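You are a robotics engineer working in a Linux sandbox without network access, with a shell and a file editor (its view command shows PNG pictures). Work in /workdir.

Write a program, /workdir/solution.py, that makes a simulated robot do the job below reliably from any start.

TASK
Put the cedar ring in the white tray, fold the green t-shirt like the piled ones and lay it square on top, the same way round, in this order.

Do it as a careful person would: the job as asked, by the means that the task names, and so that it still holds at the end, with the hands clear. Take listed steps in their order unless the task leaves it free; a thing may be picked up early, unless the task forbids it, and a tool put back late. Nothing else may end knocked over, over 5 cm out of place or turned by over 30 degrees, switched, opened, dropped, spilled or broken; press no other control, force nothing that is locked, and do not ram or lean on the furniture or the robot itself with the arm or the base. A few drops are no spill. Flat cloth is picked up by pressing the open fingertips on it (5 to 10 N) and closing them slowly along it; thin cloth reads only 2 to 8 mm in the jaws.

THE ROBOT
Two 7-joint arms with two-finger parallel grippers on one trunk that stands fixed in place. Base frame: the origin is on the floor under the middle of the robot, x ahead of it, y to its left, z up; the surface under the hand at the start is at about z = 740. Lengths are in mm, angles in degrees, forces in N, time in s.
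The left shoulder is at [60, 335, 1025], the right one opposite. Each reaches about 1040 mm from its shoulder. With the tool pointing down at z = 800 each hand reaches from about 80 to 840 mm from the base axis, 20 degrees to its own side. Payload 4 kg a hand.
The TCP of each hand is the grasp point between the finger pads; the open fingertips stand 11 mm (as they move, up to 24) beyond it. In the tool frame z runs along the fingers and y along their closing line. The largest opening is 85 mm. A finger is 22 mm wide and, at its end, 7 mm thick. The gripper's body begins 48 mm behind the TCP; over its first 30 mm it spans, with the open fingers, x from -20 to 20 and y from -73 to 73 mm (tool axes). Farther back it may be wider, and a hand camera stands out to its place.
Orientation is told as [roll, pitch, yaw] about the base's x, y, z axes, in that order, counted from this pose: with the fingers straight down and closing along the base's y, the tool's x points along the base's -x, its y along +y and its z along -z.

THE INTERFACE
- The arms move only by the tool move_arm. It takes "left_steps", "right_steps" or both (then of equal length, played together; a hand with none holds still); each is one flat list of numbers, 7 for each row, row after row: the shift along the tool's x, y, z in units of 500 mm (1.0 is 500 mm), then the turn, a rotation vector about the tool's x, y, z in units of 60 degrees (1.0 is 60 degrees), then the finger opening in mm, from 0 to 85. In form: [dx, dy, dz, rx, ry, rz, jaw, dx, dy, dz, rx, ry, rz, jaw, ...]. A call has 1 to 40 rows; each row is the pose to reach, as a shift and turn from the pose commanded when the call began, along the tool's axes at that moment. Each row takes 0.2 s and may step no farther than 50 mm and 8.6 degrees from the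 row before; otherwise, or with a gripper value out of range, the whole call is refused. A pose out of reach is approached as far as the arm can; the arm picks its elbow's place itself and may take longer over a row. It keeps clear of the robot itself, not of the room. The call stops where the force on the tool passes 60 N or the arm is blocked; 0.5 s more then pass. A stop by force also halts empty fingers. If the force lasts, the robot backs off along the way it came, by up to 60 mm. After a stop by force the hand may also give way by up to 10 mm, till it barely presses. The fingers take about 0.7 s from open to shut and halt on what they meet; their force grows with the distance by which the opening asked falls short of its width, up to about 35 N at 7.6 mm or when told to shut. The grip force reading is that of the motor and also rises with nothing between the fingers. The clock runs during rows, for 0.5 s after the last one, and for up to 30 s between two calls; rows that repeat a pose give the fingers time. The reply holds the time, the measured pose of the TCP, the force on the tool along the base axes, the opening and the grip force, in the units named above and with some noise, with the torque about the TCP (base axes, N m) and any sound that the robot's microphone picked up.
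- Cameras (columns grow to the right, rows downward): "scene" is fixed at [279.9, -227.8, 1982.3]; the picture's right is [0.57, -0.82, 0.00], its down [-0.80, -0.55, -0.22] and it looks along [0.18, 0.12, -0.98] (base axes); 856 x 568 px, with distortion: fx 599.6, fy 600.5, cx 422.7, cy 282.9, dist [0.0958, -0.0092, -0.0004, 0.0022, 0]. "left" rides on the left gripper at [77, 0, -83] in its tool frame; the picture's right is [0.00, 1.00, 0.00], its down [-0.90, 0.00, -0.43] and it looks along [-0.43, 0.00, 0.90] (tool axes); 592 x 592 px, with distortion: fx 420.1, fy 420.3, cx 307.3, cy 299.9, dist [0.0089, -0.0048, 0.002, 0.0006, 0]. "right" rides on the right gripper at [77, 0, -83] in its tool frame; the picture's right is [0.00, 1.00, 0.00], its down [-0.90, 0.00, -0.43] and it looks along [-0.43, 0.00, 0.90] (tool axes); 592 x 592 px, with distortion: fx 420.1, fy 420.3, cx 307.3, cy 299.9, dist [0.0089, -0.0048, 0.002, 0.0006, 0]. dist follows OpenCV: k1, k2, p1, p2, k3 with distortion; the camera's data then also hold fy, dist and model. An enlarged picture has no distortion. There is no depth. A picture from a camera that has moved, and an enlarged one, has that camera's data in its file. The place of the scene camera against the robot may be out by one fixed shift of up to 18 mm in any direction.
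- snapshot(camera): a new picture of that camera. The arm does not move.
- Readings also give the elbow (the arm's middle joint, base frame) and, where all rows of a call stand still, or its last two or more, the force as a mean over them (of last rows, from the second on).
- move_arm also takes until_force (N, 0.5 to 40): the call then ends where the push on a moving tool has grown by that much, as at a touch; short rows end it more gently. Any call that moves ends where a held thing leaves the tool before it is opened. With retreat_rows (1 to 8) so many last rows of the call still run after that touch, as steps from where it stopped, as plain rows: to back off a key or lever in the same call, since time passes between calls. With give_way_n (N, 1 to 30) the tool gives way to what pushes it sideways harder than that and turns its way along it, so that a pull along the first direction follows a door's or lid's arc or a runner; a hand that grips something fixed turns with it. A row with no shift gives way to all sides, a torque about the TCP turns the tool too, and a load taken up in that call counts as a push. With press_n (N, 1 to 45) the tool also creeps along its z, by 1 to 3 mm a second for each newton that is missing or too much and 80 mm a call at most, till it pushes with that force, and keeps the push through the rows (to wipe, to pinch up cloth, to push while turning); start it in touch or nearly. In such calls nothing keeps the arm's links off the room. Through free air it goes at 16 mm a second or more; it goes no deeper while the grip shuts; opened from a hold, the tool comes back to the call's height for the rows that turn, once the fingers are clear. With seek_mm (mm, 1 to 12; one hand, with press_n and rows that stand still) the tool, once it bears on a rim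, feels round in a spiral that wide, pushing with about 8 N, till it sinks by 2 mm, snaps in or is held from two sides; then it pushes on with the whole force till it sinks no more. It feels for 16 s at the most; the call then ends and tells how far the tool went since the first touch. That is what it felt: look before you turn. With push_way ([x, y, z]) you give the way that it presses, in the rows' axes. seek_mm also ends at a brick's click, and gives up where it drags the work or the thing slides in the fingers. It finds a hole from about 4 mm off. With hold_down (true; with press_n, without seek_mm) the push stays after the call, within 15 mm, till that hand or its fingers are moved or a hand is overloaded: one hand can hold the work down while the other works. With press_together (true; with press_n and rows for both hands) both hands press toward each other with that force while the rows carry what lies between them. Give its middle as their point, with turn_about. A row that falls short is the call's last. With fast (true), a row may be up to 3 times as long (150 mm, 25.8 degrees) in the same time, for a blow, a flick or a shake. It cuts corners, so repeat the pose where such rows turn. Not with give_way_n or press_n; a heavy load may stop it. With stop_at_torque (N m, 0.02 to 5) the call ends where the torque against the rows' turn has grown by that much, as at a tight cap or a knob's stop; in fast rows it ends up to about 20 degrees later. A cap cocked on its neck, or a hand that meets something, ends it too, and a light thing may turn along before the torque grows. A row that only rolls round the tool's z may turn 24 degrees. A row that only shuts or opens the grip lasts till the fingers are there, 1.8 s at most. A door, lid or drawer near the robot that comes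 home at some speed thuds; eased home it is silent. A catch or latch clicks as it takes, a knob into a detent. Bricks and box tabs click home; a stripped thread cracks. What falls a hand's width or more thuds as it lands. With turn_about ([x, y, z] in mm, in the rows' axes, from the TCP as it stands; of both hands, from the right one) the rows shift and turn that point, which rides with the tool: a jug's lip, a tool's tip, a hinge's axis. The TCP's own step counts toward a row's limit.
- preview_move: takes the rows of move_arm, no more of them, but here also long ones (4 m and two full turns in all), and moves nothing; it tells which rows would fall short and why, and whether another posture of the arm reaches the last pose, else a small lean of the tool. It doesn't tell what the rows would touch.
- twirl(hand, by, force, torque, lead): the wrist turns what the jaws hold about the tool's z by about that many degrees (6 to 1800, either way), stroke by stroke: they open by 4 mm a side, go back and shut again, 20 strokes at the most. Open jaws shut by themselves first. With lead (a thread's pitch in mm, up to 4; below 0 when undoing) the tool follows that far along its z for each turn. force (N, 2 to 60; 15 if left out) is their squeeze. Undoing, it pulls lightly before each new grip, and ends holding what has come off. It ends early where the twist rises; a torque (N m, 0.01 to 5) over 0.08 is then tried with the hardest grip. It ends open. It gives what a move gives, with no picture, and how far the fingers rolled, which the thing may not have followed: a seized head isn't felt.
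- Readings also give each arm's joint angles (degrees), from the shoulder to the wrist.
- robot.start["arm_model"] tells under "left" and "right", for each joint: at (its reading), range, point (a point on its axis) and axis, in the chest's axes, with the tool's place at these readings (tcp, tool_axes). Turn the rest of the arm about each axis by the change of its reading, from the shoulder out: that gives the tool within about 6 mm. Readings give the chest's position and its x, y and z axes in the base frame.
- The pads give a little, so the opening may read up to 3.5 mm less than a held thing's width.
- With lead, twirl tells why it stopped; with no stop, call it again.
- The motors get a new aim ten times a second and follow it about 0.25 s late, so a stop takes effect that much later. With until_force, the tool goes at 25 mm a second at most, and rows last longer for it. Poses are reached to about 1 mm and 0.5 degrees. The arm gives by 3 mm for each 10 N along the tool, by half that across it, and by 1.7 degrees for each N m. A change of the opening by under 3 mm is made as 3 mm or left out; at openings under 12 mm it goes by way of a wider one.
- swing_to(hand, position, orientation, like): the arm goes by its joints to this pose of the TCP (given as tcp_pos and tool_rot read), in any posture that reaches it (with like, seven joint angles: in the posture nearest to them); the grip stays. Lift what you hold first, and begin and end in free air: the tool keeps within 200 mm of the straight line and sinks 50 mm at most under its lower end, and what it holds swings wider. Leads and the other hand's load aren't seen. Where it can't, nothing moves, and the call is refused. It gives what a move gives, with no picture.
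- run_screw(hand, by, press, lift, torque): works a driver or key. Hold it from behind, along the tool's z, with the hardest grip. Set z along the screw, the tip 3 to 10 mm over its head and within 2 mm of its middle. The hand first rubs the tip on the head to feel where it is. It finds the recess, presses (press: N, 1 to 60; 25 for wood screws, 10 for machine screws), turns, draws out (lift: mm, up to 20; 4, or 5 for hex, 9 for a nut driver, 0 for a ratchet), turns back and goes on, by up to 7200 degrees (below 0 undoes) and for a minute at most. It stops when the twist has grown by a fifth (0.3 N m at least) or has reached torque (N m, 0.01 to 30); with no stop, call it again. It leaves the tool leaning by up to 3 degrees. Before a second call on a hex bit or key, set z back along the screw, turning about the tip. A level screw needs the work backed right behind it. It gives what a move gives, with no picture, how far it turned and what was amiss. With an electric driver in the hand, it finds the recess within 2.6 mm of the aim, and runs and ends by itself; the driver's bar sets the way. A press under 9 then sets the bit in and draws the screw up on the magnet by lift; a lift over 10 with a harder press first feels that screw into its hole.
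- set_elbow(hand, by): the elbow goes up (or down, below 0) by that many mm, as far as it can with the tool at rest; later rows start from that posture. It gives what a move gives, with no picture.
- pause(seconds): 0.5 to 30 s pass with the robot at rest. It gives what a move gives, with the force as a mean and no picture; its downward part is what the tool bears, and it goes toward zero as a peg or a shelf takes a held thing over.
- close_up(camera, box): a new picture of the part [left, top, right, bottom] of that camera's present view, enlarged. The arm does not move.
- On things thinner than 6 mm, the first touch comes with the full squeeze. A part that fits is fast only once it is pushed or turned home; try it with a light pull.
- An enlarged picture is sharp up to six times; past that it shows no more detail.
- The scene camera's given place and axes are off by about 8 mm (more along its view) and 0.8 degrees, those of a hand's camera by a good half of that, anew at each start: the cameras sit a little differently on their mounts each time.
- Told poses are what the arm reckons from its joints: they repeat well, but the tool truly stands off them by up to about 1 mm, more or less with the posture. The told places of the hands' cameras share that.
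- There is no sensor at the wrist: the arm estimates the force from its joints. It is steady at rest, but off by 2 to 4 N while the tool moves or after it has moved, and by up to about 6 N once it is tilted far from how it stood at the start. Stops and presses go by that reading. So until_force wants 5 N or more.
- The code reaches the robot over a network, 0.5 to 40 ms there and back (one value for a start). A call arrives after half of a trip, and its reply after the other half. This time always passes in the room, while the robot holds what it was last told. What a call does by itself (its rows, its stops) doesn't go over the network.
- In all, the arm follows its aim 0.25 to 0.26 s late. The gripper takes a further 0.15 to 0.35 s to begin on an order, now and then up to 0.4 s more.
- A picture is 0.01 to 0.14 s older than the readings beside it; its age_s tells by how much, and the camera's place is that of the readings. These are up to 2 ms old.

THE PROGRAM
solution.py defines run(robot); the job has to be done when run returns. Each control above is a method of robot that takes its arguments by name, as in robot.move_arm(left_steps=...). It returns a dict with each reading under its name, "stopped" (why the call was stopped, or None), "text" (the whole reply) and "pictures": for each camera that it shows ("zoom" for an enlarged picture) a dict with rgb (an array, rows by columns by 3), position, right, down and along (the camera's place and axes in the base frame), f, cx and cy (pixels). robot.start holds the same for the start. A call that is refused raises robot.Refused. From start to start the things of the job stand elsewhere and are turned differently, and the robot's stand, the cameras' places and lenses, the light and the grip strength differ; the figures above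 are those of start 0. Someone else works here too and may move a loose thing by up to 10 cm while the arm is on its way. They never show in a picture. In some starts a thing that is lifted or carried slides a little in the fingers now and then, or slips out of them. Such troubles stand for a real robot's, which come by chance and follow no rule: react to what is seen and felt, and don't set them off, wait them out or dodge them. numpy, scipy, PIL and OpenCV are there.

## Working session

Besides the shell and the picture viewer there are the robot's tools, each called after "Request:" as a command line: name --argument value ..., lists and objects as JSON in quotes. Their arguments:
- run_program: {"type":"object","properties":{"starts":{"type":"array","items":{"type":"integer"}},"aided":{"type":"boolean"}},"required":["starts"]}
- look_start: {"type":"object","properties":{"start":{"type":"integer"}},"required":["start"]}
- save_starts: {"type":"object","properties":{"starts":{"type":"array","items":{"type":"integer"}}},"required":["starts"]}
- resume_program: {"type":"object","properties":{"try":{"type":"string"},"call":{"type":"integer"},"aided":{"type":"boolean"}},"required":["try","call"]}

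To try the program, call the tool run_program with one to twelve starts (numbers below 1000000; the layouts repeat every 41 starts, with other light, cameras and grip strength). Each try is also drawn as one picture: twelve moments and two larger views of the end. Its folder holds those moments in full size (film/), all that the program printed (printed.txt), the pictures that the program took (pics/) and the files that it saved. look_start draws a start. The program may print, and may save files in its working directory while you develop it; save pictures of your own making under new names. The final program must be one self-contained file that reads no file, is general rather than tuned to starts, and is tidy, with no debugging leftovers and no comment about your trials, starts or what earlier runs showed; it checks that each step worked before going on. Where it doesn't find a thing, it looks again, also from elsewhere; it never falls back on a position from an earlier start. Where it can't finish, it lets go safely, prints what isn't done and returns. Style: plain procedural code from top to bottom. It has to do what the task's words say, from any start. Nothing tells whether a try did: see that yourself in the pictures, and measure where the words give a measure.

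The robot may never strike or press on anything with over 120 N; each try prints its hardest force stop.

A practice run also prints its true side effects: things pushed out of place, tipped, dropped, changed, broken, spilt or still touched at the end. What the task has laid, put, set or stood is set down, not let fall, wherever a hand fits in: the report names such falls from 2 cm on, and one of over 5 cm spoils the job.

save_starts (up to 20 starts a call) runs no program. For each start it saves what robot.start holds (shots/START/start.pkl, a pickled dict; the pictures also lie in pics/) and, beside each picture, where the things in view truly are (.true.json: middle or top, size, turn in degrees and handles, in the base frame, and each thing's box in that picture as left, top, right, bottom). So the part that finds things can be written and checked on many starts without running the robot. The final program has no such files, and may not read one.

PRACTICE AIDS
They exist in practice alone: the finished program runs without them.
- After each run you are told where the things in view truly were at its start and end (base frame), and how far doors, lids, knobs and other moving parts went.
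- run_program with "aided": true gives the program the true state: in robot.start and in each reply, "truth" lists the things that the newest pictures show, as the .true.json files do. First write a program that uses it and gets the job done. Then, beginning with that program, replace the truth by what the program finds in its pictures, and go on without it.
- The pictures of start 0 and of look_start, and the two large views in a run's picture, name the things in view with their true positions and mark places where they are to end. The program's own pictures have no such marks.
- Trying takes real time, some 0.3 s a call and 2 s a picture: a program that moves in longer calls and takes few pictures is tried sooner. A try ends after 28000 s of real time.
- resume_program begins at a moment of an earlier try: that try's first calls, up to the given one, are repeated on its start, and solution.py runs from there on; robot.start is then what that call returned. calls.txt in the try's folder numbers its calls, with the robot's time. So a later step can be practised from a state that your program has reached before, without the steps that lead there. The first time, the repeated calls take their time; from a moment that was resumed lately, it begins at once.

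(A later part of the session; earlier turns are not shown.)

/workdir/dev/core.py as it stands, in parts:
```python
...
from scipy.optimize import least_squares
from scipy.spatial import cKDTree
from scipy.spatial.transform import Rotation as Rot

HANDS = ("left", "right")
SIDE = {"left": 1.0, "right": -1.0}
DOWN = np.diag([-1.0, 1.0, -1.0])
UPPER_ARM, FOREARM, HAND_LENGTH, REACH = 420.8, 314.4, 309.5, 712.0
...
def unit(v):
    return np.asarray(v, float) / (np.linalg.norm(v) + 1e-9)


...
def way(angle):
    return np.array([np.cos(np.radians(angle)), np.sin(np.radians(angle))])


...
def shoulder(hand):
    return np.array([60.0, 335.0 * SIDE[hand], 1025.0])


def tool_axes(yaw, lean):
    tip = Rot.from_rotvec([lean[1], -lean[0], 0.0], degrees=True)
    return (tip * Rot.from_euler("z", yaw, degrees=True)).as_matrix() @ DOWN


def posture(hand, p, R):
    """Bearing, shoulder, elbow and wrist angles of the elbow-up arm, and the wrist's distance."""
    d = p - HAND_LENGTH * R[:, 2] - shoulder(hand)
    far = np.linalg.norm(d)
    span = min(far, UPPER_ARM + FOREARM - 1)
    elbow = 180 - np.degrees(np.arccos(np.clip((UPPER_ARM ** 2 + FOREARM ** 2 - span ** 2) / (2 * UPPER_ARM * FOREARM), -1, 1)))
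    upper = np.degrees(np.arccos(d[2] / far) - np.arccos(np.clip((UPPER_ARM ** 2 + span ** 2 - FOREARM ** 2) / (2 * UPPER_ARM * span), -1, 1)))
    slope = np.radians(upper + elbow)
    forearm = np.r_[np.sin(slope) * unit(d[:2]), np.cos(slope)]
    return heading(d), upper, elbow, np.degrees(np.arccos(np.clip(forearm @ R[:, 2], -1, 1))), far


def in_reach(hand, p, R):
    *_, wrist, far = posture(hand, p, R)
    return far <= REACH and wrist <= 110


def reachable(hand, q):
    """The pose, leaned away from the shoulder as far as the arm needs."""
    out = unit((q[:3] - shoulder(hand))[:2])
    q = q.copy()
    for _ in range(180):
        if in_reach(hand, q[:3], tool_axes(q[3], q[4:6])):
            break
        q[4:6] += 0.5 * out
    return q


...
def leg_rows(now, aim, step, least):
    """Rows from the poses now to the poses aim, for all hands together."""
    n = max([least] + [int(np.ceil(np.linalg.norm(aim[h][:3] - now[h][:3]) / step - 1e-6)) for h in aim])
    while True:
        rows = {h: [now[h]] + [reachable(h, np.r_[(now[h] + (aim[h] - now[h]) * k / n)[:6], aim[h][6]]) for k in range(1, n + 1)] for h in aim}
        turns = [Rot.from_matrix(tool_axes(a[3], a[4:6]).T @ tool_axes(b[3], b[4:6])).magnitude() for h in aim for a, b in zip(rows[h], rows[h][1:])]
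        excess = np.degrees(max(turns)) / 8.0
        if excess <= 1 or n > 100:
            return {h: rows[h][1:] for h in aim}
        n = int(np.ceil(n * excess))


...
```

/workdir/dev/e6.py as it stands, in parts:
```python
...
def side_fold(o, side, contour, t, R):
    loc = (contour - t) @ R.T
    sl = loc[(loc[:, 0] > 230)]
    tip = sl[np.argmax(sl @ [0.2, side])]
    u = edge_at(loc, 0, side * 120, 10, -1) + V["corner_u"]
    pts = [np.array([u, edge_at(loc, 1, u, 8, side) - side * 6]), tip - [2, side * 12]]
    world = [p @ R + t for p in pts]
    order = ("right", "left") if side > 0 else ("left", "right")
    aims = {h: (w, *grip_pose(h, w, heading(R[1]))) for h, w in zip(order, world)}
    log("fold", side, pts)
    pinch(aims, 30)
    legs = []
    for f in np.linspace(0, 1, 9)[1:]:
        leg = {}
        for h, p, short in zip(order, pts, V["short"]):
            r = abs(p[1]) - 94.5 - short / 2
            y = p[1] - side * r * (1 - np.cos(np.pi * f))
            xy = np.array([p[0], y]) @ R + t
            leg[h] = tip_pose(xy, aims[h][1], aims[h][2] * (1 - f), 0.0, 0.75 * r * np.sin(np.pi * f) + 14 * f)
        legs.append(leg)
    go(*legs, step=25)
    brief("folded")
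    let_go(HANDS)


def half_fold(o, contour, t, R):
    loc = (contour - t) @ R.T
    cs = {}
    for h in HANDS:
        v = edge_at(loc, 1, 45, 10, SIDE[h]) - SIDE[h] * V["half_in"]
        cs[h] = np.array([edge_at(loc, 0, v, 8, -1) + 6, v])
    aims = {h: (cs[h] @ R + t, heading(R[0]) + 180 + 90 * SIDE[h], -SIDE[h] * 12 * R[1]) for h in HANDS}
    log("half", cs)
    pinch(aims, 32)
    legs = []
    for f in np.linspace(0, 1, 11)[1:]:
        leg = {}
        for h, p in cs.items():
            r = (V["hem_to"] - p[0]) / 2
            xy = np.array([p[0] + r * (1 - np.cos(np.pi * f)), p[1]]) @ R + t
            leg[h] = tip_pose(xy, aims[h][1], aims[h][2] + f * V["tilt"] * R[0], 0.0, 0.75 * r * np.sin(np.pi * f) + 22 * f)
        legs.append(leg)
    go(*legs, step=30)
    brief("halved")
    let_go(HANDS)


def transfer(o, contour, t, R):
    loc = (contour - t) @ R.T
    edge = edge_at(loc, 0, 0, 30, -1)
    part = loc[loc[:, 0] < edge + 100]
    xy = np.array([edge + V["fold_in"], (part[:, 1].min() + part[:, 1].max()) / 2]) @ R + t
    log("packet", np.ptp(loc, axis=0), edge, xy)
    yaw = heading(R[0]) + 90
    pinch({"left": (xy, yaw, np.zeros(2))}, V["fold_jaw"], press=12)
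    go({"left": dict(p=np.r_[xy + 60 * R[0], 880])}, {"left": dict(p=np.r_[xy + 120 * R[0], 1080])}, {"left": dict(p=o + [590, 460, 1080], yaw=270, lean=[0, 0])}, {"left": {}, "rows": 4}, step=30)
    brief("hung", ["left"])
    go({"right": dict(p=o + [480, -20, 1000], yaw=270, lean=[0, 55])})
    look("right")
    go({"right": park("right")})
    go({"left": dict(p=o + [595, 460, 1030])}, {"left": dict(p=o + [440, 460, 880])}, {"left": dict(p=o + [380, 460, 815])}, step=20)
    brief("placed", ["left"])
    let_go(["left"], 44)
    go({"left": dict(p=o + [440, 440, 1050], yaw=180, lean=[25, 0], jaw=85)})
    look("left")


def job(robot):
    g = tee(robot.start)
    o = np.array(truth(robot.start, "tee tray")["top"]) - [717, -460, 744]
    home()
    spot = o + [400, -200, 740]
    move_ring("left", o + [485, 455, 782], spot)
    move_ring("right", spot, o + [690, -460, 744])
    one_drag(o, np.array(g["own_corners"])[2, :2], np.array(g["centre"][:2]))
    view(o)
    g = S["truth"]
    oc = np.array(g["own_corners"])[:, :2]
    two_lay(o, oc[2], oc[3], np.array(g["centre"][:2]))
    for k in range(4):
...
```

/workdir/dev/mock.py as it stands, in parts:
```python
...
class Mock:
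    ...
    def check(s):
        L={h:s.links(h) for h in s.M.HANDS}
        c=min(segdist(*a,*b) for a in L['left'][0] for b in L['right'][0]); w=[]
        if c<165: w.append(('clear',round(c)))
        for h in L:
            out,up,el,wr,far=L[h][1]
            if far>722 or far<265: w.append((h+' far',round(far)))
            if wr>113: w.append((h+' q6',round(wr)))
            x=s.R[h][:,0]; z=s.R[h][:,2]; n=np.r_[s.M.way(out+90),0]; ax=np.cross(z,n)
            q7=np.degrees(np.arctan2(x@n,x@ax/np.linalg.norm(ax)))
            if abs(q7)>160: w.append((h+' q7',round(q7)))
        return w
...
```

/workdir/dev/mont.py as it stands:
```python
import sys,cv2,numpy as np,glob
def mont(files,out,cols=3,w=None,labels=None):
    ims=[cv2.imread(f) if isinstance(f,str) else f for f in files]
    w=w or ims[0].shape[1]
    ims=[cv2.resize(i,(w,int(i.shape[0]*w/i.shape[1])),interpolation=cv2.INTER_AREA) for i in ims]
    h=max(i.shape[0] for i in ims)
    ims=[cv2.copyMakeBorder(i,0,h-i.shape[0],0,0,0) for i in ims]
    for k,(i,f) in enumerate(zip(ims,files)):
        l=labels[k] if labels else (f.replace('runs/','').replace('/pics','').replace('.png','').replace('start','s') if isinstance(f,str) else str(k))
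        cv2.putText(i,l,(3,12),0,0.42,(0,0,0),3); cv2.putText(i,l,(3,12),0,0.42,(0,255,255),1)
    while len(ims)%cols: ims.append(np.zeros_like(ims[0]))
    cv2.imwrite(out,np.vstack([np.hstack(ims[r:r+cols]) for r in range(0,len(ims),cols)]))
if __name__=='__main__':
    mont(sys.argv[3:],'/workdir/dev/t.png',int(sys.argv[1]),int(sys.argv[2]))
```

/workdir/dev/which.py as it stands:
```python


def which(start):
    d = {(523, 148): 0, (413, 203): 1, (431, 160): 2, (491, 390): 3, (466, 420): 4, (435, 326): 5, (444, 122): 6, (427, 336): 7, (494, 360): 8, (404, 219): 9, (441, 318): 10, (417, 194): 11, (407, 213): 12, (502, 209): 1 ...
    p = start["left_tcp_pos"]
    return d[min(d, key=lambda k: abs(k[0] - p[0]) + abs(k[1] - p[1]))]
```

```bash
cd /workdir; python - <<'E'
s=open('dev/core.py').read()
s=s.replace('''    """The pose, leaned away from the shoulder as far as the arm needs."""
    out = unit((q[:3] - shoulder(hand))[:2])
    q = q.copy()
    for _ in range(180):
        if in_reach(hand, q[:3], tool_axes(q[3], q[4:6])):
            break
        q[4:6] += 0.5 * out
    return q
''','''    """The pose, leaned from or toward the shoulder as far as the arm needs."""
    out = unit((q[:3] - shoulder(hand))[:2])
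    q = q.copy()
    for _ in range(90):
        *_, wrist, far = posture(hand, q[:3], tool_axes(q[3], q[4:6]))
        if far > REACH or wrist > 110:
            q[4:6] += out
        elif far < 262:
            q[4:6] -= out
        else:
            break
    return q


def arm_line(hand, q):
    """Points along the middle of the arm, from the shoulder to the gripper."""
    R = tool_axes(q[3], q[4:6])
    out, upper, *_ = posture(hand, q[:3], R)
    elbow = shoulder(hand) + UPPER_ARM * np.r_[way(upper)[1] * way(out), way(upper)[0]]
    joints = [shoulder(hand), elbow, q[:3] - HAND_LENGTH * R[:, 2], q[:3] - 70 * R[:, 2]]
    return np.vstack([np.linspace(a, b, 12) for a, b in zip(joints, joints[1:])])


def clearance(left, right):
    return cdist(arm_line("left", left), arm_line("right", right)).min()


def feasible(poses):
    """The poses within reach, with the wrists leaned apart where the arms come close."""
    poses = {h: reachable(h, q) for h, q in poses.items()}
    for _ in range(20):
        if len(poses) < 2 or clearance(poses["left"], poses["right"]) > 125:
            break
        poses = {h: reachable(h, q - [0, 0, 0, 0, 0, 1.5 * SIDE[h], 0]) for h, q in poses.items()}
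    return poses
''')
s=s.replace('''        rows = {h: [now[h]] + [reachable(h, np.r_[(now[h] + (aim[h] - now[h]) * k / n)[:6], aim[h][6]]) for k in range(1, n + 1)] for h in aim}
        turns = [Rot.from_matrix(tool_axes(a[3], a[4:6]).T @ tool_axes(b[3], b[4:6])).magnitude() for h in aim for a, b in zip(rows[h], rows[h][1:])]
        excess = np.degrees(max(turns)) / 8.0
        if excess <= 1 or n > 100:
            return {h: rows[h][1:] for h in aim}
''','''        rows = [now] + [feasible({h: np.r_[(now[h] + (aim[h] - now[h]) * k / n)[:6], aim[h][6]] for h in aim}) for k in range(1, n + 1)]
        turns = [Rot.from_matrix(axes(a[h]).T @ axes(b[h])).magnitude() for h in aim for a, b in zip(rows, rows[1:])]
        excess = np.degrees(max(turns)) / 8.0
        if excess <= 1 or n > 100:
            return {h: [poses[h] for poses in rows[1:]] for h in aim}
''')
s=s.replace('''def posture(''','''def axes(q):
    return tool_axes(q[3], q[4:6])


def posture(''',1)
s=s.replace("from scipy.spatial import cKDTree\n","from scipy.spatial import cKDTree\nfrom scipy.spatial.distance import cdist\n")
s=s.replace('''    tip = Rot.from_rotvec([lean[1], -lean[0], 0.0], degrees=True)
    return (tip * Rot.from_euler("z", yaw, degrees=True)).as_matrix() @ DOWN
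''','''    tip = cv2.Rodrigues(np.radians([lean[1], -lean[0], 0.0]))[0]
    return tip @ cv2.Rodrigues(np.radians([0.0, 0.0, yaw]))[0] @ DOWN
''')
open('dev/core.py','w').write(s)
s=open('dev/e6.py').read()
s=s.replace("-SIDE[h] * 12 * R[1])","(t[1] / 7 - SIDE[h] * 12) * R[1])")
s=s.replace("spot = o + [400, -200, 740]","spot = np.array([o[0] + 400, max(o[1] - 200, -200), 740])")
s=s.replace("aims[h][2] * (1 - f), 0.0, 0.75 * r * np.sin(np.pi * f) + 14 * f)","aims[h][2] * (1 - f) + (f * side * 20 * R[1] if h == order[0] else 0), 0.0, 0.75 * r * np.sin(np.pi * f) + 14 * f)")
open('dev/e6.py','w').write(s)
E
sed -i 's/if c<165/if c<122/; s/far<265/far<255/' dev/mock.py
cat dev/core.py dev/flat.py dev/which.py dev/e6.py > solution.py; time python dev/m6.py 13 4 6 8 0 14 3 2>&1 | cut -c1-170
```

```text
13 [0. 0. 0.]
  time 195.19999999999789 68
4 [-100.  150.    0.]
  time 196.5999999999978 68
6 [-50. -50.   0.]
   hem_lay<job clear (118, 14, [662.0, -280.0, 1230.0], [378.0, -280.0, 1230.0])
  time 193.99999999999793 68
8 [ 50. 150.   0.]
  time 198.19999999999771 68
0 [  0. -50.   0.]
   hem_lay<job clear (112, 19, [712.0, -258.0, 1105.0], [428.0, -258.0, 1105.0])
  time 195.19999999999789 68
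14 [50.  0.  0.]
  time 195.39999999999787 68
3 [-100.  100.    0.]
  time 195.59999999999786 68
real	0m7.632s
user	0m7.741s
sys	0m0.080s
```

```bash
cd /workdir; sed -i 's/go({"right": dict(p=o + \[480, -20, 1000\], yaw=270, lean=\[0, 55\])})/go({"right": dict(p=o + [430, 130, 950], yaw=90, lean=[20, 55])})/' dev/e6.py; cat dev/core.py dev/flat.py dev/which.py dev/e6.py > solution.py; python dev/m6.py 4 6 8 0 2>&1 | cut -c1-170
```

```text
4 [-100.  150.    0.]
  time 197.39999999999776 68
6 [-50. -50.   0.]
   hem_lay<job clear (118, 14, [662.0, -280.0, 1230.0], [378.0, -280.0, 1230.0])
  time 193.99999999999793 68
8 [ 50. 150.   0.]
  time 198.99999999999767 68
0 [  0. -50.   0.]
   hem_lay<job clear (112, 19, [712.0, -258.0, 1105.0], [428.0, -258.0, 1105.0])
  time 195.19999999999789 68
```

Request:
run_program --starts '[13,2,3,4,5,6,0,7,8,23,14,9]' --aided true

```text
start 13: the program ran to its end; ended at 225 s after 70 calls; force stops 0; side effects: none; picture: runs/009_start13/film.png
truly, at the start (base frame, mm): cedar ring middle [485.0, 455.0, 790.0], turned -81.0 degrees; tee tray top [717.0, -460.0, 744.0], turned -90.0 degrees; green t-shirt middle [568.0, 4.0, 772.0], its own corners (two of the hem, then the upper outer ends) [[489.0, 0.0, 741.0], [561.0, 9.0, 741.0], [617.0, -94.0, 741.0], [513.0, 81.0, 741.0]], the middle of its top edge [652.0, -18.0, 745.0], 20% lying open; folded orange t-shirt middle [486.0, 460.0, 771.0], turned -89.0 degrees; folded red t-shirt middle [485.0, 452.0, 750.0], turned -91.0 degrees; blue shorts middle [721.0, 430.0, 775.0], its own corners (two of the hem, then the upper outer ends) [[672.0, 446.0, 745.0], [714.0, 330.0, 745.0], [755.0, 379.0, 745.0], [752.0, 423.0, 745.0]], the middle of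 its top edge [815.0, 459.0, 749.0], 26% lying open; tub middle [717.0, 430.0, 777.0], turned -90.0 degrees
truly, at the end (base frame, mm): cedar ring middle [693.0, -460.0, 752.0], turned -79.0 degrees; tee tray top [717.0, -460.0, 744.0], turned -90.0 degrees; green t-shirt middle [485.0, 462.0, 802.0], its own corners (two of the hem, then the upper outer ends) [[535.0, 464.0, 783.0], [572.0, 426.0, 783.0], [596.0, 401.0, 796.0], [545.0, 537.0, 791.0]], the middle of its top edge [540.0, 471.0, 789.0], 26% lying open; folded orange t-shirt middle [486.0, 460.0, 771.0], turned -89.0 degrees; folded red t-shirt middle [485.0, 452.0, 750.0], turned -91.0 degrees; cedar block middle [445.0, -485.0, 779.0], turned -73.0 degrees; brush middle [520.0, -485.0, 784.0], turned -88.0 degrees; folded grey shorts middle [486.0, -482.0, 763.0], turned -89.0 degrees; folded black shorts middle [473.0, -492.0, 747.0], turned -91.0 degrees; blue shorts middle [721.0, 430.0, 775.0], its own corners (two of the hem, then the upper outer ends) [[672.0, 446.0, 745.0], [714.0, 330.0, 745.0], [755.0, 379.0, 745.0], [752.0, 423.0, 745.0]], the middle of its top edge [815.0, 459.0, 749.0], 26% lying open; tub middle [717.0, 430.0, 777.0], turned -90.0 degrees

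start 2: the program ran to its end; ended at 227 s after 70 calls; force stops 0; side effects: none; picture: runs/009_start2/film.png
truly, at the start (base frame, mm): cedar ring middle [435.0, 455.0, 790.0], turned -81.0 degrees; tee tray top [667.0, -460.0, 744.0], turned -90.0 degrees; green t-shirt middle [518.0, 4.0, 772.0], its own corners (two of the hem, then the upper outer ends) [[439.0, -1.0, 741.0], [511.0, 8.0, 741.0], [567.0, -94.0, 741.0], [463.0, 81.0, 741.0]], the middle of its top edge [602.0, -18.0, 745.0], 20% lying open; folded orange t-shirt middle [436.0, 460.0, 771.0], turned -89.0 degrees; folded red t-shirt middle [435.0, 452.0, 750.0], turned -91.0 degrees
truly, at the end (base frame, mm): cedar ring middle [640.0, -461.0, 752.0], turned -75.0 degrees; tee tray top [668.0, -460.0, 744.0], turned -90.0 degrees; green t-shirt middle [381.0, 464.0, 797.0], its own corners (two of the hem, then the upper outer ends) [[484.0, 555.0, 745.0], [444.0, 404.0, 806.0], [371.0, 427.0, 795.0], [384.0, 508.0, 794.0]], the middle of its top edge [477.0, 450.0, 806.0], 25% lying open; folded orange t-shirt middle [436.0, 460.0, 771.0], turned -89.0 degrees; folded red t-shirt middle [435.0, 452.0, 750.0], turned -91.0 degrees; cedar block middle [395.0, -485.0, 779.0], turned -73.0 degrees; brush middle [470.0, -485.0, 784.0], turned -88.0 degrees; folded grey shorts middle [436.0, -482.0, 763.0], turned -89.0 degrees; folded black shorts middle [423.0, -492.0, 747.0], turned -91.0 degrees; blue shorts middle [671.0, 429.0, 775.0], its own corners (two of the hem, then the upper outer ends) [[622.0, 446.0, 745.0], [664.0, 330.0, 745.0], [705.0, 378.0, 745.0], [702.0, 423.0, 745.0]], the middle of its top edge [765.0, 459.0, 749.0], 26% lying open; tub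 middle [667.0, 430.0, 777.0], turned -90.0 degrees; white tray middle [668.0, -460.0, 765.0], turned -90.0 degrees

start 3: the program ran to its end; ended at 38 s after 7 calls; force stops 1, the hardest at 61 N; side effects: tee cedar is still touched; picture: runs/009_start3/film.png
truly, at the start (base frame, mm): cedar ring middle [385.0, 555.0, 790.0], turned -81.0 degrees; tee tray top [617.0, -360.0, 744.0], turned -90.0 degrees; green t-shirt middle [468.0, 104.0, 772.0], its own corners (two of the hem, then the upper outer ends) [[389.0, 100.0, 741.0], [461.0, 109.0, 741.0], [517.0, 6.0, 741.0], [413.0, 181.0, 741.0]], the middle of its top edge [552.0, 82.0, 745.0], 20% lying open; blue shorts middle [621.0, 530.0, 775.0], its own corners (two of the hem, then the upper outer ends) [[572.0, 546.0, 745.0], [614.0, 430.0, 745.0], [655.0, 478.0, 745.0], [652.0, 523.0, 745.0]], the middle of its top edge [715.0, 559.0, 749.0], 26% lying open; folded orange t-shirt middle [386.0, 560.0, 771.0], turned -89.0 degrees; tub middle [617.0, 530.0, 777.0], turned -90.0 degrees; folded red t-shirt middle [385.0, 552.0, 750.0], turned -91.0 degrees; box leaflet middle [829.0, 345.0, 873.0], turned -90.0 degrees
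truly, at the end (base frame, mm): cedar ring middle [304.0, -118.0, 748.0], turned -81.0 degrees; tee tray top [617.0, -360.0, 744.0], turned -90.0 degrees; green t-shirt middle [468.0, 104.0, 772.0], its own corners (two of the hem, then the upper outer ends) [[389.0, 100.0, 741.0], [461.0, 109.0, 741.0], [517.0, 6.0, 741.0], [413.0, 181.0, 741.0]], the middle of its top edge [552.0, 82.0, 745.0], 20% lying open; folded grey shorts middle [386.0, -382.0, 763.0], turned -89.0 degrees; cedar block middle [345.0, -385.0, 779.0], turned -73.0 degrees; folded black shorts middle [373.0, -392.0, 747.0], turned -91.0 degrees; brush middle [420.0, -385.0, 784.0], turned -88.0 degrees; folded orange t-shirt middle [386.0, 560.0, 771.0], turned -89.0 degrees; folded red t-shirt middle [385.0, 552.0, 750.0], turned -91.0 degrees; white tray middle [617.0, -360.0, 765.0], turned -90.0 degrees; blue shorts middle [621.0, 530.0, 775.0], its own corners (two of the hem, then the upper outer ends) [[572.0, 546.0, 745.0], [614.0, 430.0, 745.0], [655.0, 478.0, 745.0], [652.0, 523.0, 745.0]], the middle of its top edge [715.0, 559.0, 749.0], 26% lying open; tub middle [617.0, 530.0, 777.0], turned -90.0 degrees

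start 4: the program ran to its end; ended at 228 s after 73 calls; force stops 0; side effects: none; picture: runs/009_start4/film.png
truly, at the start (base frame, mm): cedar ring middle [385.0, 605.0, 790.0], turned -81.0 degrees; tee tray top [617.0, -310.0, 744.0], turned -90.0 degrees; green t-shirt middle [468.0, 154.0, 772.0], its own corners (two of the hem, then the upper outer ends) [[389.0, 150.0, 741.0], [461.0, 159.0, 741.0], [517.0, 56.0, 741.0], [413.0, 231.0, 741.0]], the middle of its top edge [552.0, 132.0, 745.0], 20% lying open; folded orange t-shirt middle [386.0, 610.0, 771.0], turned -89.0 degrees; blue shorts middle [621.0, 580.0, 775.0], its own corners (two of the hem, then the upper outer ends) [[572.0, 596.0, 745.0], [614.0, 480.0, 745.0], [655.0, 528.0, 745.0], [652.0, 573.0, 745.0]], the middle of its top edge [715.0, 609.0, 749.0], 26% lying open; folded red t-shirt middle [385.0, 602.0, 750.0], turned -91.0 degrees; tub middle [617.0, 580.0, 777.0], turned -90.0 degrees; box leaflet middle [829.0, 395.0, 873.0], turned -90.0 degrees; brush middle [420.0, -335.0, 784.0], turned -88.0 degrees; cedar block middle [345.0, -335.0, 779.0], turned -73.0 degrees
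truly, at the end (base frame, mm): cedar ring middle [592.0, -310.0, 752.0], turned -78.0 degrees; tee tray top [617.0, -310.0, 744.0], turned -90.0 degrees; green t-shirt middle [382.0, 596.0, 801.0], its own corners (two of the hem, then the upper outer ends) [[486.0, 619.0, 785.0], [443.0, 522.0, 783.0], [358.0, 596.0, 790.0], [497.0, 567.0, 786.0]], the middle of its top edge [423.0, 629.0, 783.0], 26% lying open; folded orange t-shirt middle [386.0, 610.0, 771.0], turned -89.0 degrees; brush middle [420.0, -335.0, 784.0], turned -88.0 degrees; folded red t-shirt middle [385.0, 602.0, 750.0], turned -91.0 degrees; cedar block middle [345.0, -335.0, 779.0], turned -73.0 degrees; folded grey shorts middle [386.0, -332.0, 763.0], turned -89.0 degrees; folded black shorts middle [373.0, -342.0, 747.0], turned -91.0 degrees; blue shorts middle [621.0, 580.0, 775.0], its own corners (two of the hem, then the upper outer ends) [[572.0, 596.0, 745.0], [614.0, 480.0, 745.0], [655.0, 528.0, 745.0], [652.0, 573.0, 745.0]], the middle of its top edge [715.0, 609.0, 749.0], 26% lying open; white tray middle [617.0, -310.0, 765.0], turned -90.0 degrees; tub middle [617.0, 580.0, 777.0], turned -90.0 degrees

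start 5: the program ran to its end; ended at 224 s after 71 calls; force stops 0; side effects: none; picture: runs/009_start5/film.png
truly, at the start (base frame, mm): cedar ring middle [485.0, 555.0, 790.0], turned -81.0 degrees; tee tray top [717.0, -360.0, 744.0], turned -90.0 degrees; green t-shirt middle [568.0, 104.0, 772.0], its own corners (two of the hem, then the upper outer ends) [[489.0, 99.0, 741.0], [561.0, 108.0, 741.0], [617.0, 6.0, 741.0], [513.0, 181.0, 741.0]], the middle of its top edge [652.0, 82.0, 745.0], 20% lying open; folded orange t-shirt middle [486.0, 560.0, 771.0], turned -89.0 degrees; folded red t-shirt middle [485.0, 552.0, 750.0], turned -91.0 degrees; blue shorts middle [721.0, 529.0, 775.0], its own corners (two of the hem, then the upper outer ends) [[672.0, 546.0, 745.0], [714.0, 430.0, 745.0], [755.0, 478.0, 745.0], [752.0, 523.0, 745.0]], the middle of its top edge [815.0, 559.0, 749.0], 26% lying open
truly, at the end (base frame, mm): cedar ring middle [689.0, -360.0, 752.0], turned -79.0 degrees; tee tray top [717.0, -360.0, 744.0], turned -90.0 degrees; green t-shirt middle [487.0, 561.0, 805.0], its own corners (two of the hem, then the upper outer ends) [[562.0, 636.0, 783.0], [546.0, 506.0, 795.0], [532.0, 455.0, 790.0], [635.0, 522.0, 821.0]], the middle of its top edge [536.0, 576.0, 810.0], 25% lying open; folded orange t-shirt middle [486.0, 560.0, 771.0], turned -89.0 degrees; folded red t-shirt middle [485.0, 552.0, 750.0], turned -91.0 degrees; cedar block middle [445.0, -385.0, 779.0], turned -73.0 degrees; brush middle [520.0, -385.0, 784.0], turned -88.0 degrees; folded grey shorts middle [486.0, -382.0, 763.0], turned -89.0 degrees; folded black shorts middle [473.0, -392.0, 747.0], turned -91.0 degrees; blue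 shorts middle [721.0, 530.0, 775.0], its own corners (two of the hem, then the upper outer ends) [[672.0, 546.0, 745.0], [714.0, 430.0, 745.0], [755.0, 478.0, 745.0], [752.0, 523.0, 745.0]], the middle of its top edge [815.0, 559.0, 749.0], 26% lying open; tub middle [717.0, 530.0, 777.0], turned -90.0 degrees

start 6: the program ran to its end; ended at 218 s after 70 calls; force stops 0; side effects: none; picture: runs/009_start6/film.png
truly, at the start (base frame, mm): cedar ring middle [435.0, 405.0, 790.0], turned -81.0 degrees; tee tray top [667.0, -510.0, 744.0], turned -90.0 degrees; green t-shirt middle [518.0, -46.0, 772.0], its own corners (two of the hem, then the upper outer ends) [[439.0, -51.0, 741.0], [511.0, -42.0, 741.0], [567.0, -144.0, 741.0], [463.0, 31.0, 741.0]], the middle of its top edge [602.0, -68.0, 745.0], 20% lying open; folded orange t-shirt middle [436.0, 410.0, 771.0], turned -89.0 degrees; folded red t-shirt middle [435.0, 402.0, 750.0], turned -91.0 degrees; cedar block middle [395.0, -535.0, 779.0], turned -73.0 degrees; blue shorts middle [671.0, 379.0, 775.0], its own corners (two of the hem, then the upper outer ends) [[622.0, 396.0, 745.0], [664.0, 280.0, 745.0], [705.0, 328.0, 745.0], [702.0, 373.0, 745.0]], the middle of its top edge [765.0, 409.0, 749.0], 26% lying open; brush middle [470.0, -535.0, 784.0], turned -88.0 degrees
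truly, at the end (base frame, mm): cedar ring middle [641.0, -510.0, 752.0], turned -80.0 degrees; tee tray top [667.0, -510.0, 744.0], turned -90.0 degrees; green t-shirt middle [436.0, 408.0, 803.0], its own corners (two of the hem, then the upper outer ends) [[512.0, 474.0, 786.0], [491.0, 346.0, 783.0], [522.0, 353.0, 807.0], [559.0, 418.0, 821.0]], the middle of its top edge [476.0, 438.0, 783.0], 27% lying open; folded orange t-shirt middle [436.0, 410.0, 771.0], turned -89.0 degrees; folded red t-shirt middle [435.0, 402.0, 750.0], turned -91.0 degrees; cedar block middle [395.0, -535.0, 779.0], turned -73.0 degrees; brush middle [470.0, -535.0, 784.0], turned -88.0 degrees; folded grey shorts middle [436.0, -532.0, 763.0], turned -89.0 degrees; folded black shorts middle [423.0, -542.0, 747.0], turned -91.0 degrees; blue shorts middle [671.0, 380.0, 775.0], its own corners (two of the hem, then the upper outer ends) [[622.0, 396.0, 745.0], [664.0, 280.0, 745.0], [705.0, 328.0, 745.0], [702.0, 373.0, 745.0]], the middle of its top edge [765.0, 409.0, 749.0], 26% lying open; tub middle [667.0, 380.0, 777.0], turned -90.0 degrees; white tray middle [667.0, -510.0, 765.0], turned -90.0 degrees

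start 0: the program ran to its end; ended at 190 s after 57 calls; force stops 0; side effects: none; picture: runs/009_start0/film.png
truly, at the start (base frame, mm): cedar ring middle [485.0, 405.0, 790.0], turned -81.0 degrees; tee tray top [717.0, -510.0, 744.0], turned -90.0 degrees; green t-shirt middle [562.0, -64.0, 772.0], its own corners (two of the hem, then the upper outer ends) [[641.0, -60.0, 741.0], [569.0, -69.0, 741.0], [513.0, 34.0, 741.0], [617.0, -141.0, 741.0]], the middle of its top edge [478.0, -42.0, 745.0], 20% lying open; folded orange t-shirt middle [486.0, 410.0, 771.0], turned -89.0 degrees; folded red t-shirt middle [485.0, 402.0, 750.0], turned -91.0 degrees; blue shorts middle [721.0, 379.0, 775.0], its own corners (two of the hem, then the upper outer ends) [[672.0, 396.0, 745.0], [714.0, 280.0, 745.0], [755.0, 328.0, 745.0], [752.0, 373.0, 745.0]], the middle of its top edge [815.0, 409.0, 749.0], 26% lying open; tub middle [717.0, 380.0, 777.0], turned -90.0 degrees; cedar block middle [445.0, -535.0, 779.0], turned -73.0 degrees
truly, at the end (base frame, mm): cedar ring middle [689.0, -510.0, 752.0], turned -78.0 degrees; tee tray top [717.0, -510.0, 744.0], turned -90.0 degrees; green t-shirt middle [624.0, -138.0, 754.0], its own corners (two of the hem, then the upper outer ends) [[370.0, -193.0, 763.0], [548.0, -212.0, 742.0], [783.0, -67.0, 741.0], [632.0, -189.0, 741.0]], the middle of its top edge [767.0, -102.0, 781.0], 41% lying open; cedar block middle [445.0, -535.0, 779.0], turned -73.0 degrees; brush middle [520.0, -535.0, 784.0], turned -88.0 degrees; folded grey shorts middle [486.0, -532.0, 763.0], turned -89.0 degrees; folded black shorts middle [473.0, -542.0, 747.0], turned -91.0 degrees

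start 7: the program ran to its end; ended at 19 s after 3 calls; force stops 1, the hardest at 60 N; side effects: tee cedar is still touched; picture: runs/009_start7/film.png
truly, at the start (base frame, mm): cedar ring middle [435.0, 605.0, 790.0], turned -81.0 degrees; tee tray top [667.0, -310.0, 744.0], turned -90.0 degrees; green t-shirt middle [512.0, 136.0, 772.0], its own corners (two of the hem, then the upper outer ends) [[591.0, 140.0, 741.0], [519.0, 131.0, 741.0], [463.0, 234.0, 741.0], [567.0, 59.0, 741.0]], the middle of its top edge [428.0, 158.0, 745.0], 20% lying open
truly, at the end (base frame, mm): cedar ring middle [439.0, 582.0, 784.0], turned -82.0 degrees; tee tray top [667.0, -310.0, 744.0], turned -90.0 degrees; green t-shirt middle [512.0, 136.0, 772.0], its own corners (two of the hem, then the upper outer ends) [[591.0, 140.0, 741.0], [519.0, 131.0, 741.0], [463.0, 234.0, 741.0], [567.0, 59.0, 741.0]], the middle of its top edge [428.0, 158.0, 745.0], 20% lying open; folded orange t-shirt middle [436.0, 610.0, 769.0], turned -89.0 degrees; folded red t-shirt middle [435.0, 602.0, 750.0], turned -91.0 degrees; tub middle [667.0, 580.0, 777.0], turned -90.0 degrees; blue shorts middle [671.0, 579.0, 775.0], its own corners (two of the hem, then the upper outer ends) [[622.0, 596.0, 745.0], [664.0, 480.0, 745.0], [705.0, 528.0, 745.0], [702.0, 573.0, 745.0]], the middle of its top edge [765.0, 609.0, 749.0], 26% lying open; cedar block middle [395.0, -335.0, 779.0], turned -73.0 degrees; brush middle [470.0, -335.0, 784.0], turned -88.0 degrees; folded grey shorts middle [436.0, -332.0, 763.0], turned -89.0 degrees; folded black shorts middle [423.0, -342.0, 747.0], turned -91.0 degrees; white tray middle [667.0, -310.0, 765.0], turned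 -90.0 degrees

start 8: the program crashed; ended at 137 s after 39 calls; force stops 0; side effects: none; picture: runs/009_start8/film.png
truly, at the start (base frame, mm): cedar ring middle [535.0, 605.0, 790.0], turned -81.0 degrees; tee tray top [767.0, -310.0, 744.0], turned -90.0 degrees; green t-shirt middle [612.0, 136.0, 772.0], its own corners (two of the hem, then the upper outer ends) [[691.0, 140.0, 741.0], [619.0, 131.0, 741.0], [563.0, 234.0, 741.0], [667.0, 59.0, 741.0]], the middle of its top edge [528.0, 158.0, 745.0], 20% lying open; folded orange t-shirt middle [536.0, 610.0, 771.0], turned -89.0 degrees; folded red t-shirt middle [535.0, 602.0, 750.0], turned -91.0 degrees; cedar block middle [495.0, -335.0, 779.0], turned -73.0 degrees; brush middle [570.0, -335.0, 784.0], turned -88.0 degrees; folded grey shorts middle [536.0, -332.0, 763.0], turned -89.0 degrees; folded black shorts middle [523.0, -342.0, 747.0], turned -91.0 degrees
truly, at the end (base frame, mm): cedar ring middle [739.0, -308.0, 752.0], turned -79.0 degrees; tee tray top [768.0, -310.0, 744.0], turned -90.0 degrees; green t-shirt middle [520.0, 78.0, 752.0], its own corners (two of the hem, then the upper outer ends) [[424.0, 5.0, 759.0], [505.0, 22.0, 742.0], [705.0, 226.0, 765.0], [477.0, 3.0, 741.0]], the middle of its top edge [455.0, 215.0, 742.0], 45% lying open; cedar block middle [495.0, -335.0, 779.0], turned -73.0 degrees; brush middle [570.0, -335.0, 784.0], turned -88.0 degrees; folded grey shorts middle [536.0, -332.0, 763.0], turned -89.0 degrees; folded black shorts middle [523.0, -342.0, 747.0], turned -91.0 degrees
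Traceback (most recent call last):
  File "solution.py", line 557, in run
    job(robot)
    ~~~^^^^^^^
  File "solution.py", line 540, in job
    hem_lay(o, oc[1], oc[0], c)
    ~~~~~~~^^^^^^^^^^^^^^^^^^^^
  File "solution.py", line 422, in hem_lay
    pinch(aims, 30)
    ~~~~~^^^^^^^^^^
  File "solution.py", line 245, in pinch
    go(at(jaw, clear), at(jaw, 25), still(aims))
    ~~^^^^^^^^^^^^^^^^^^^^^^^^^^^^^^^^^^^^^^^^^^
  File "solution.py", line 166, in go
    reply = S["robot"].move_arm(**{h + "_steps": [v for q in part[h] for v in row(h, q)] for h in hands}, **options)
Refused: row 32 steps farther than a row can; nothing moved

start 23: the program ran to its end; ended at 214 s after 70 calls; force stops 0; side effects: none; picture: runs/009_start23/film.png
truly, at the start (base frame, mm): cedar ring middle [535.0, 555.0, 790.0], turned -81.0 degrees; tee tray top [767.0, -360.0, 744.0], turned -90.0 degrees; green t-shirt middle [618.0, 104.0, 772.0], its own corners (two of the hem, then the upper outer ends) [[539.0, 99.0, 741.0], [611.0, 108.0, 741.0], [667.0, 6.0, 741.0], [563.0, 181.0, 741.0]], the middle of its top edge [702.0, 82.0, 745.0], 20% lying open; folded orange t-shirt middle [536.0, 560.0, 771.0], turned -89.0 degrees; cedar block middle [495.0, -385.0, 779.0], turned -73.0 degrees; folded red t-shirt middle [535.0, 552.0, 750.0], turned -91.0 degrees; folded grey shorts middle [536.0, -382.0, 763.0], turned -89.0 degrees; brush middle [570.0, -385.0, 784.0], turned -88.0 degrees; folded black shorts middle [523.0, -392.0, 747.0], turned -91.0 degrees
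truly, at the end (base frame, mm): cedar ring middle [742.0, -360.0, 752.0], turned -81.0 degrees; tee tray top [767.0, -360.0, 744.0], turned -90.0 degrees; green t-shirt middle [542.0, 553.0, 802.0], its own corners (two of the hem, then the upper outer ends) [[632.0, 574.0, 783.0], [625.0, 482.0, 784.0], [648.0, 516.0, 791.0], [657.0, 640.0, 772.0]], the middle of its top edge [575.0, 553.0, 788.0], 29% lying open; folded orange t-shirt middle [536.0, 560.0, 771.0], turned -89.0 degrees; folded red t-shirt middle [535.0, 552.0, 750.0], turned -91.0 degrees; cedar block middle [495.0, -385.0, 779.0], turned -73.0 degrees; brush middle [570.0, -385.0, 784.0], turned -88.0 degrees; folded grey shorts middle [536.0, -382.0, 763.0], turned -89.0 degrees; folded black shorts middle [523.0, -392.0, 747.0], turned -91.0 degrees; blue shorts middle [771.0, 529.0, 775.0], its own corners (two of the hem, then the upper outer ends) [[722.0, 546.0, 745.0], [764.0, 430.0, 745.0], [805.0, 478.0, 745.0], [802.0, 523.0, 745.0]], the middle of its top edge [865.0, 559.0, 749.0], 26% lying open; tub middle [767.0, 530.0, 777.0], turned -90.0 degrees

start 14: the program crashed; ended at 98 s after 28 calls; force stops 0; side effects: none; picture: runs/009_start14/film.png
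truly, at the start (base frame, mm): cedar ring middle [535.0, 455.0, 790.0], turned -81.0 degrees; tee tray top [767.0, -460.0, 744.0], turned -90.0 degrees; green t-shirt middle [612.0, -14.0, 772.0], its own corners (two of the hem, then the upper outer ends) [[691.0, -10.0, 741.0], [619.0, -19.0, 741.0], [563.0, 84.0, 741.0], [667.0, -91.0, 741.0]], the middle of its top edge [528.0, 8.0, 745.0], 20% lying open; folded orange t-shirt middle [536.0, 460.0, 771.0], turned -89.0 degrees; cedar block middle [495.0, -485.0, 779.0], turned -73.0 degrees; folded red t-shirt middle [535.0, 452.0, 750.0], turned -91.0 degrees; folded grey shorts middle [536.0, -482.0, 763.0], turned -89.0 degrees
truly, at the end (base frame, mm): cedar ring middle [740.0, -460.0, 752.0], turned -80.0 degrees; tee tray top [767.0, -460.0, 744.0], turned -90.0 degrees; green t-shirt middle [712.0, 5.0, 749.0], its own corners (two of the hem, then the upper outer ends) [[729.0, -132.0, 742.0], [716.0, -82.0, 750.0], [797.0, 209.0, 752.0], [480.0, -29.0, 750.0]], the middle of its top edge [663.0, 154.0, 742.0], 64% lying open; cedar block middle [495.0, -485.0, 779.0], turned -73.0 degrees; folded grey shorts middle [536.0, -482.0, 763.0], turned -89.0 degrees; brush middle [570.0, -485.0, 784.0], turned -88.0 degrees; folded black shorts middle [523.0, -492.0, 747.0], turned -91.0 degrees
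Traceback (most recent call last):
  File "solution.py", line 557, in run
    job(robot)
    ~~~^^^^^^^
  File "solution.py", line 540, in job
    hem_lay(o, oc[1], oc[0], c)
    ~~~~~~~^^^^^^^^^^^^^^^^^^^^
  File "solution.py", line 422, in hem_lay
    pinch(aims, 30)
    ~~~~~^^^^^^^^^^
  File "solution.py", line 245, in pinch
    go(at(jaw, clear), at(jaw, 25), still(aims))
    ~~^^^^^^^^^^^^^^^^^^^^^^^^^^^^^^^^^^^^^^^^^^
  File "solution.py", line 166, in go
    reply = S["robot"].move_arm(**{h + "_steps": [v for q in part[h] for v in row(h, q)] for h in hands}, **options)
Refused: row 28 steps farther than a row can; nothing moved

start 9: the program ran to its end; ended at 22 s after 4 calls; force stops 0; side effects: none; picture: runs/009_start9/film.png
truly, at the start (base frame, mm): cedar ring middle [535.0, 505.0, 790.0], turned -81.0 degrees; tee tray top [767.0, -410.0, 744.0], turned -90.0 degrees; green t-shirt middle [612.0, 36.0, 772.0], its own corners (two of the hem, then the upper outer ends) [[691.0, 40.0, 741.0], [619.0, 31.0, 741.0], [563.0, 134.0, 741.0], [667.0, -41.0, 741.0]], the middle of its top edge [528.0, 58.0, 745.0], 20% lying open; brush middle [570.0, -435.0, 784.0], turned -88.0 degrees; cedar block middle [495.0, -435.0, 779.0], turned -73.0 degrees; folded grey shorts middle [536.0, -432.0, 763.0], turned -89.0 degrees; folded black shorts middle [523.0, -442.0, 747.0], turned -91.0 degrees
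truly, at the end (base frame, mm): cedar ring middle [504.0, 260.0, 748.0], turned -64.0 degrees; tee tray top [767.0, -410.0, 744.0], turned -90.0 degrees; green t-shirt middle [612.0, 36.0, 772.0], its own corners (two of the hem, then the upper outer ends) [[691.0, 40.0, 741.0], [619.0, 31.0, 741.0], [563.0, 134.0, 741.0], [667.0, -41.0, 741.0]], the middle of its top edge [528.0, 58.0, 745.0], 20% lying open; cedar block middle [495.0, -435.0, 779.0], turned -73.0 degrees; brush middle [570.0, -435.0, 784.0], turned -88.0 degrees; folded grey shorts middle [536.0, -432.0, 763.0], turned -89.0 degrees; folded orange t-shirt middle [536.0, 510.0, 771.0], turned -89.0 degrees; folded red t-shirt middle [535.0, 502.0, 750.0], turned -91.0 degrees; folded black shorts middle [523.0, -442.0, 747.0], turned -91.0 degrees; blue shorts middle [771.0, 479.0, 775.0], its own corners (two of the hem, then the upper outer ends) [[722.0, 496.0, 745.0], [764.0, 380.0, 745.0], [805.0, 428.0, 745.0], [802.0, 473.0, 745.0]], the middle of its top edge [865.0, 509.0, 749.0], 26% lying open; tub middle [767.0, 480.0, 777.0], turned -90.0 degrees
```

```bash
cd /workdir; cat > dev/sheet.py <<'E'
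import sys,glob,cv2,numpy as np,re
sys.path.insert(0,'/workdir/dev')
from mont import mont
run=sys.argv[1]; w=int(sys.argv[2]); sel=sys.argv[3].split(',') if len(sys.argv)>3 and sys.argv[3]!='-' else None
lo,hi=(int(sys.argv[4]),int(sys.argv[5])) if len(sys.argv)>5 else (0,99)
rows=[]
for d in sorted(glob.glob(f'/workdir/runs/{run}_start*'),key=lambda d:int(d.split('start')[-1])):
    if sel and d.split('start')[-1] not in sel: continue
    fs=[f for f in sorted(glob.glob(d+'/pics/*_left.png')+glob.glob(d+'/pics/*_right.png')) if '000_' not in f]
    fs=fs[lo:hi] if hi else fs[lo:]
    if fs: rows.append([(cv2.imread(f)[0:440,80:520],d.split('start')[-1]+':'+f.split('/')[-1][:5]) for f in fs])
n=max(map(len,rows)); ims=[];ls=[]
for r in rows:
    r=r+[(np.zeros((440,440,3),np.uint8),'')]*(n-len(r)); ims+=[x[0] for x in r]; ls+=[x[1] for x in r]
mont(ims,'/workdir/dev/t.png',n,w,ls)
E
python dev/sheet.py 009 190; grep -hE "trouble|!!|swing|taut" runs/009_start{0,8,14,4,9}/log.txt | cut -c1-250
```

```text
[  7.5    4] swing right [-9.5, 4.5, -1.0, 95.5, 0.1, 79.8, 8.4]
[ 15.1   10] swing left [-8.2, 4.6, 0.2, 95.4, 0.2, 79.9, 8.3]
[ 83.6  261] taut |l [480.3, 132.3, 1169.1] [180, 20, 0] F [-0.9, -2.2, -2.1] jaw 4.0 34.4 q357 [2, 10, -32] |r [480.3, -230.8, 1170.7] [180, 20, 0] F [0.1, 5.7, -2.6] jaw 2.0 34.7 q357 [-10, 6, -18]
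[118.1  416] taut |l [599.5, 71.1, 1234.6] [270, 24, -25] F [-2.6, 0.0, -1.0] jaw 2.4 6.5 q357 [6, -20, -104] |r [600.3, -110.3, 1235.9] [90, 22, 24] F [-0.3, 2.7, -2.7] jaw 2.4 8.7 q357 [0, -18, -103]
[148.3  563] taut |l [599.3, 85.8, 1235.0] [270, 21, -1] F [-0.5, -2.1, 0.8] jaw 2.8 9.2 q357 [18, -2, -112] |r [599.9, -126.3, 1234.5] [270, 20, 1] F [0.6, 3.6, -2.1] jaw 2.0 34.9 q357 [-14, 16, 64]
[177.4  695] taut |l [599.6, 134.9, 1233.9] [270, 20, 0] F [-1.4, 1.7, -0.5] jaw 0.0 28.2 q357 [20, -3, -107] |r [600.1, -174.8, 1234.9] [90, 20, 0] F [0.4, 2.1, -1.8] jaw 2.4 35.0 q357 [10, 2, -106]
[  7.5    4] swing right [-6.0, 4.5, 2.7, 95.5, 0.0, 79.9, 8.7]
[ 16.4   10] swing left [-2.5, 4.4, 7.0, 95.5, -0.8, 80.1, 9.3]
[ 87.4  311] taut |l [529.8, 318.4, 1170.6] [180, 20, 0] F [-0.4, -1.3, 1.2] jaw 4.9 12.8 q357 [8, -1, -1] |r [529.5, -16.8, 1169.0] [180, 20, 0] F [1.6, 1.8, -0.9] jaw 4.6 5.2 q357 [-11, 18, -43]
[118.1  525] taut |l [649.6, 154.0, 1234.2] [270, 22, -1] F [-0.4, -2.0, 1.1] jaw 3.4 9.4 q357 [19, -7, -103] |r [649.7, 15.3, 1232.8] [90, 32, 7] F [0.4, 1.9, -1.4] jaw 4.6 44.7 q357 [6, 8, -123]
[133.9  622] swing right [-11.7, 5.2, -3.5, 94.7, 0.3, 80.4, 8.2]
[  8.0    4] swing right [-14.1, 5.0, -6.0, 95.0, 0.6, 80.2, 8.1]
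[ 15.9    9] swing left [-9.9, 4.8, -1.4, 95.2, 0.1, 80.1, 8.6]
[ 84.8  269] taut |l [529.5, 172.5, 1169.7] [180, 20, -1] F [-0.1, -5.9, 0.6] jaw 3.9 28.0 q357 [6, 6, -22] |r [529.0, -173.2, 1169.6] [180, 21, 1] F [-1.0, 2.3, 0.6] jaw 3.1 28.0 q357 [-16, 12, -27]
[  7.3    4] swing right [-1.6, 4.4, 7.8, 95.7, -0.8, 79.9, 9.7]
[ 15.7   10] swing left [-6.8, 4.6, 2.2, 95.4, -0.5, 80.0, 9.2]
[ 70.0  171] swing left [54.9, -12.2, -2.7, 85.0, 20.8, 92.9, -53.9]
[ 87.3  307] taut |l [380.2, 340.7, 1170.0] [180, 20, 0] F [-2.5, -2.7, 0.7] jaw 6.4 11.3 q357 [28, 12, -12] |r [379.6, -40.3, 1169.1] [180, 20, 0] F [-2.4, 2.2, -1.1] jaw 6.7 17.0 q357 [-16, 18, -56]
[115.3  458] taut |l [500.3, 239.8, 1235.4] [270, 20, 0] F [-2.7, -4.3, -0.8] jaw 2.6 30.9 q357 [38, 0, -99] |r [500.1, -68.7, 1235.3] [90, 20, 0] F [-1.4, 3.6, -1.4] jaw 2.9 30.4 q357 [31, 0, -118]
[129.5  516] swing right [-4.6, 4.7, 4.4, 95.3, -0.4, 80.1, 9.0]
[186.4  815] swing left [54.0, -12.3, -2.7, 84.8, 20.0, 92.7, -53.1]
[189.1  817] swing right [-13.5, 5.1, -5.6, 94.5, 0.7, 80.7, 7.8]
[  7.5    4] swing right [-12.4, 4.9, -4.3, 95.1, 0.4, 80.2, 8.1]
[ 15.7    9] swing left [-10.8, 4.7, -2.4, 95.3, 0.1, 80.1, 8.3]
[ 22.5   18] !! stopped in row 11 (left hand): the held thing left the tool; the commanded pose is now the measured one [] [[18.8, 28.2, 0.7, 96.7, -0.1, 55.1, -18.3], [-12.3, 5.0, -4.3, 95.0, 0.4, 80.3, 8.1]]
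[ 22.5   18] trouble stopped in row 11 (left hand): the held thing left the tool; the commanded pose is now the measured one
```

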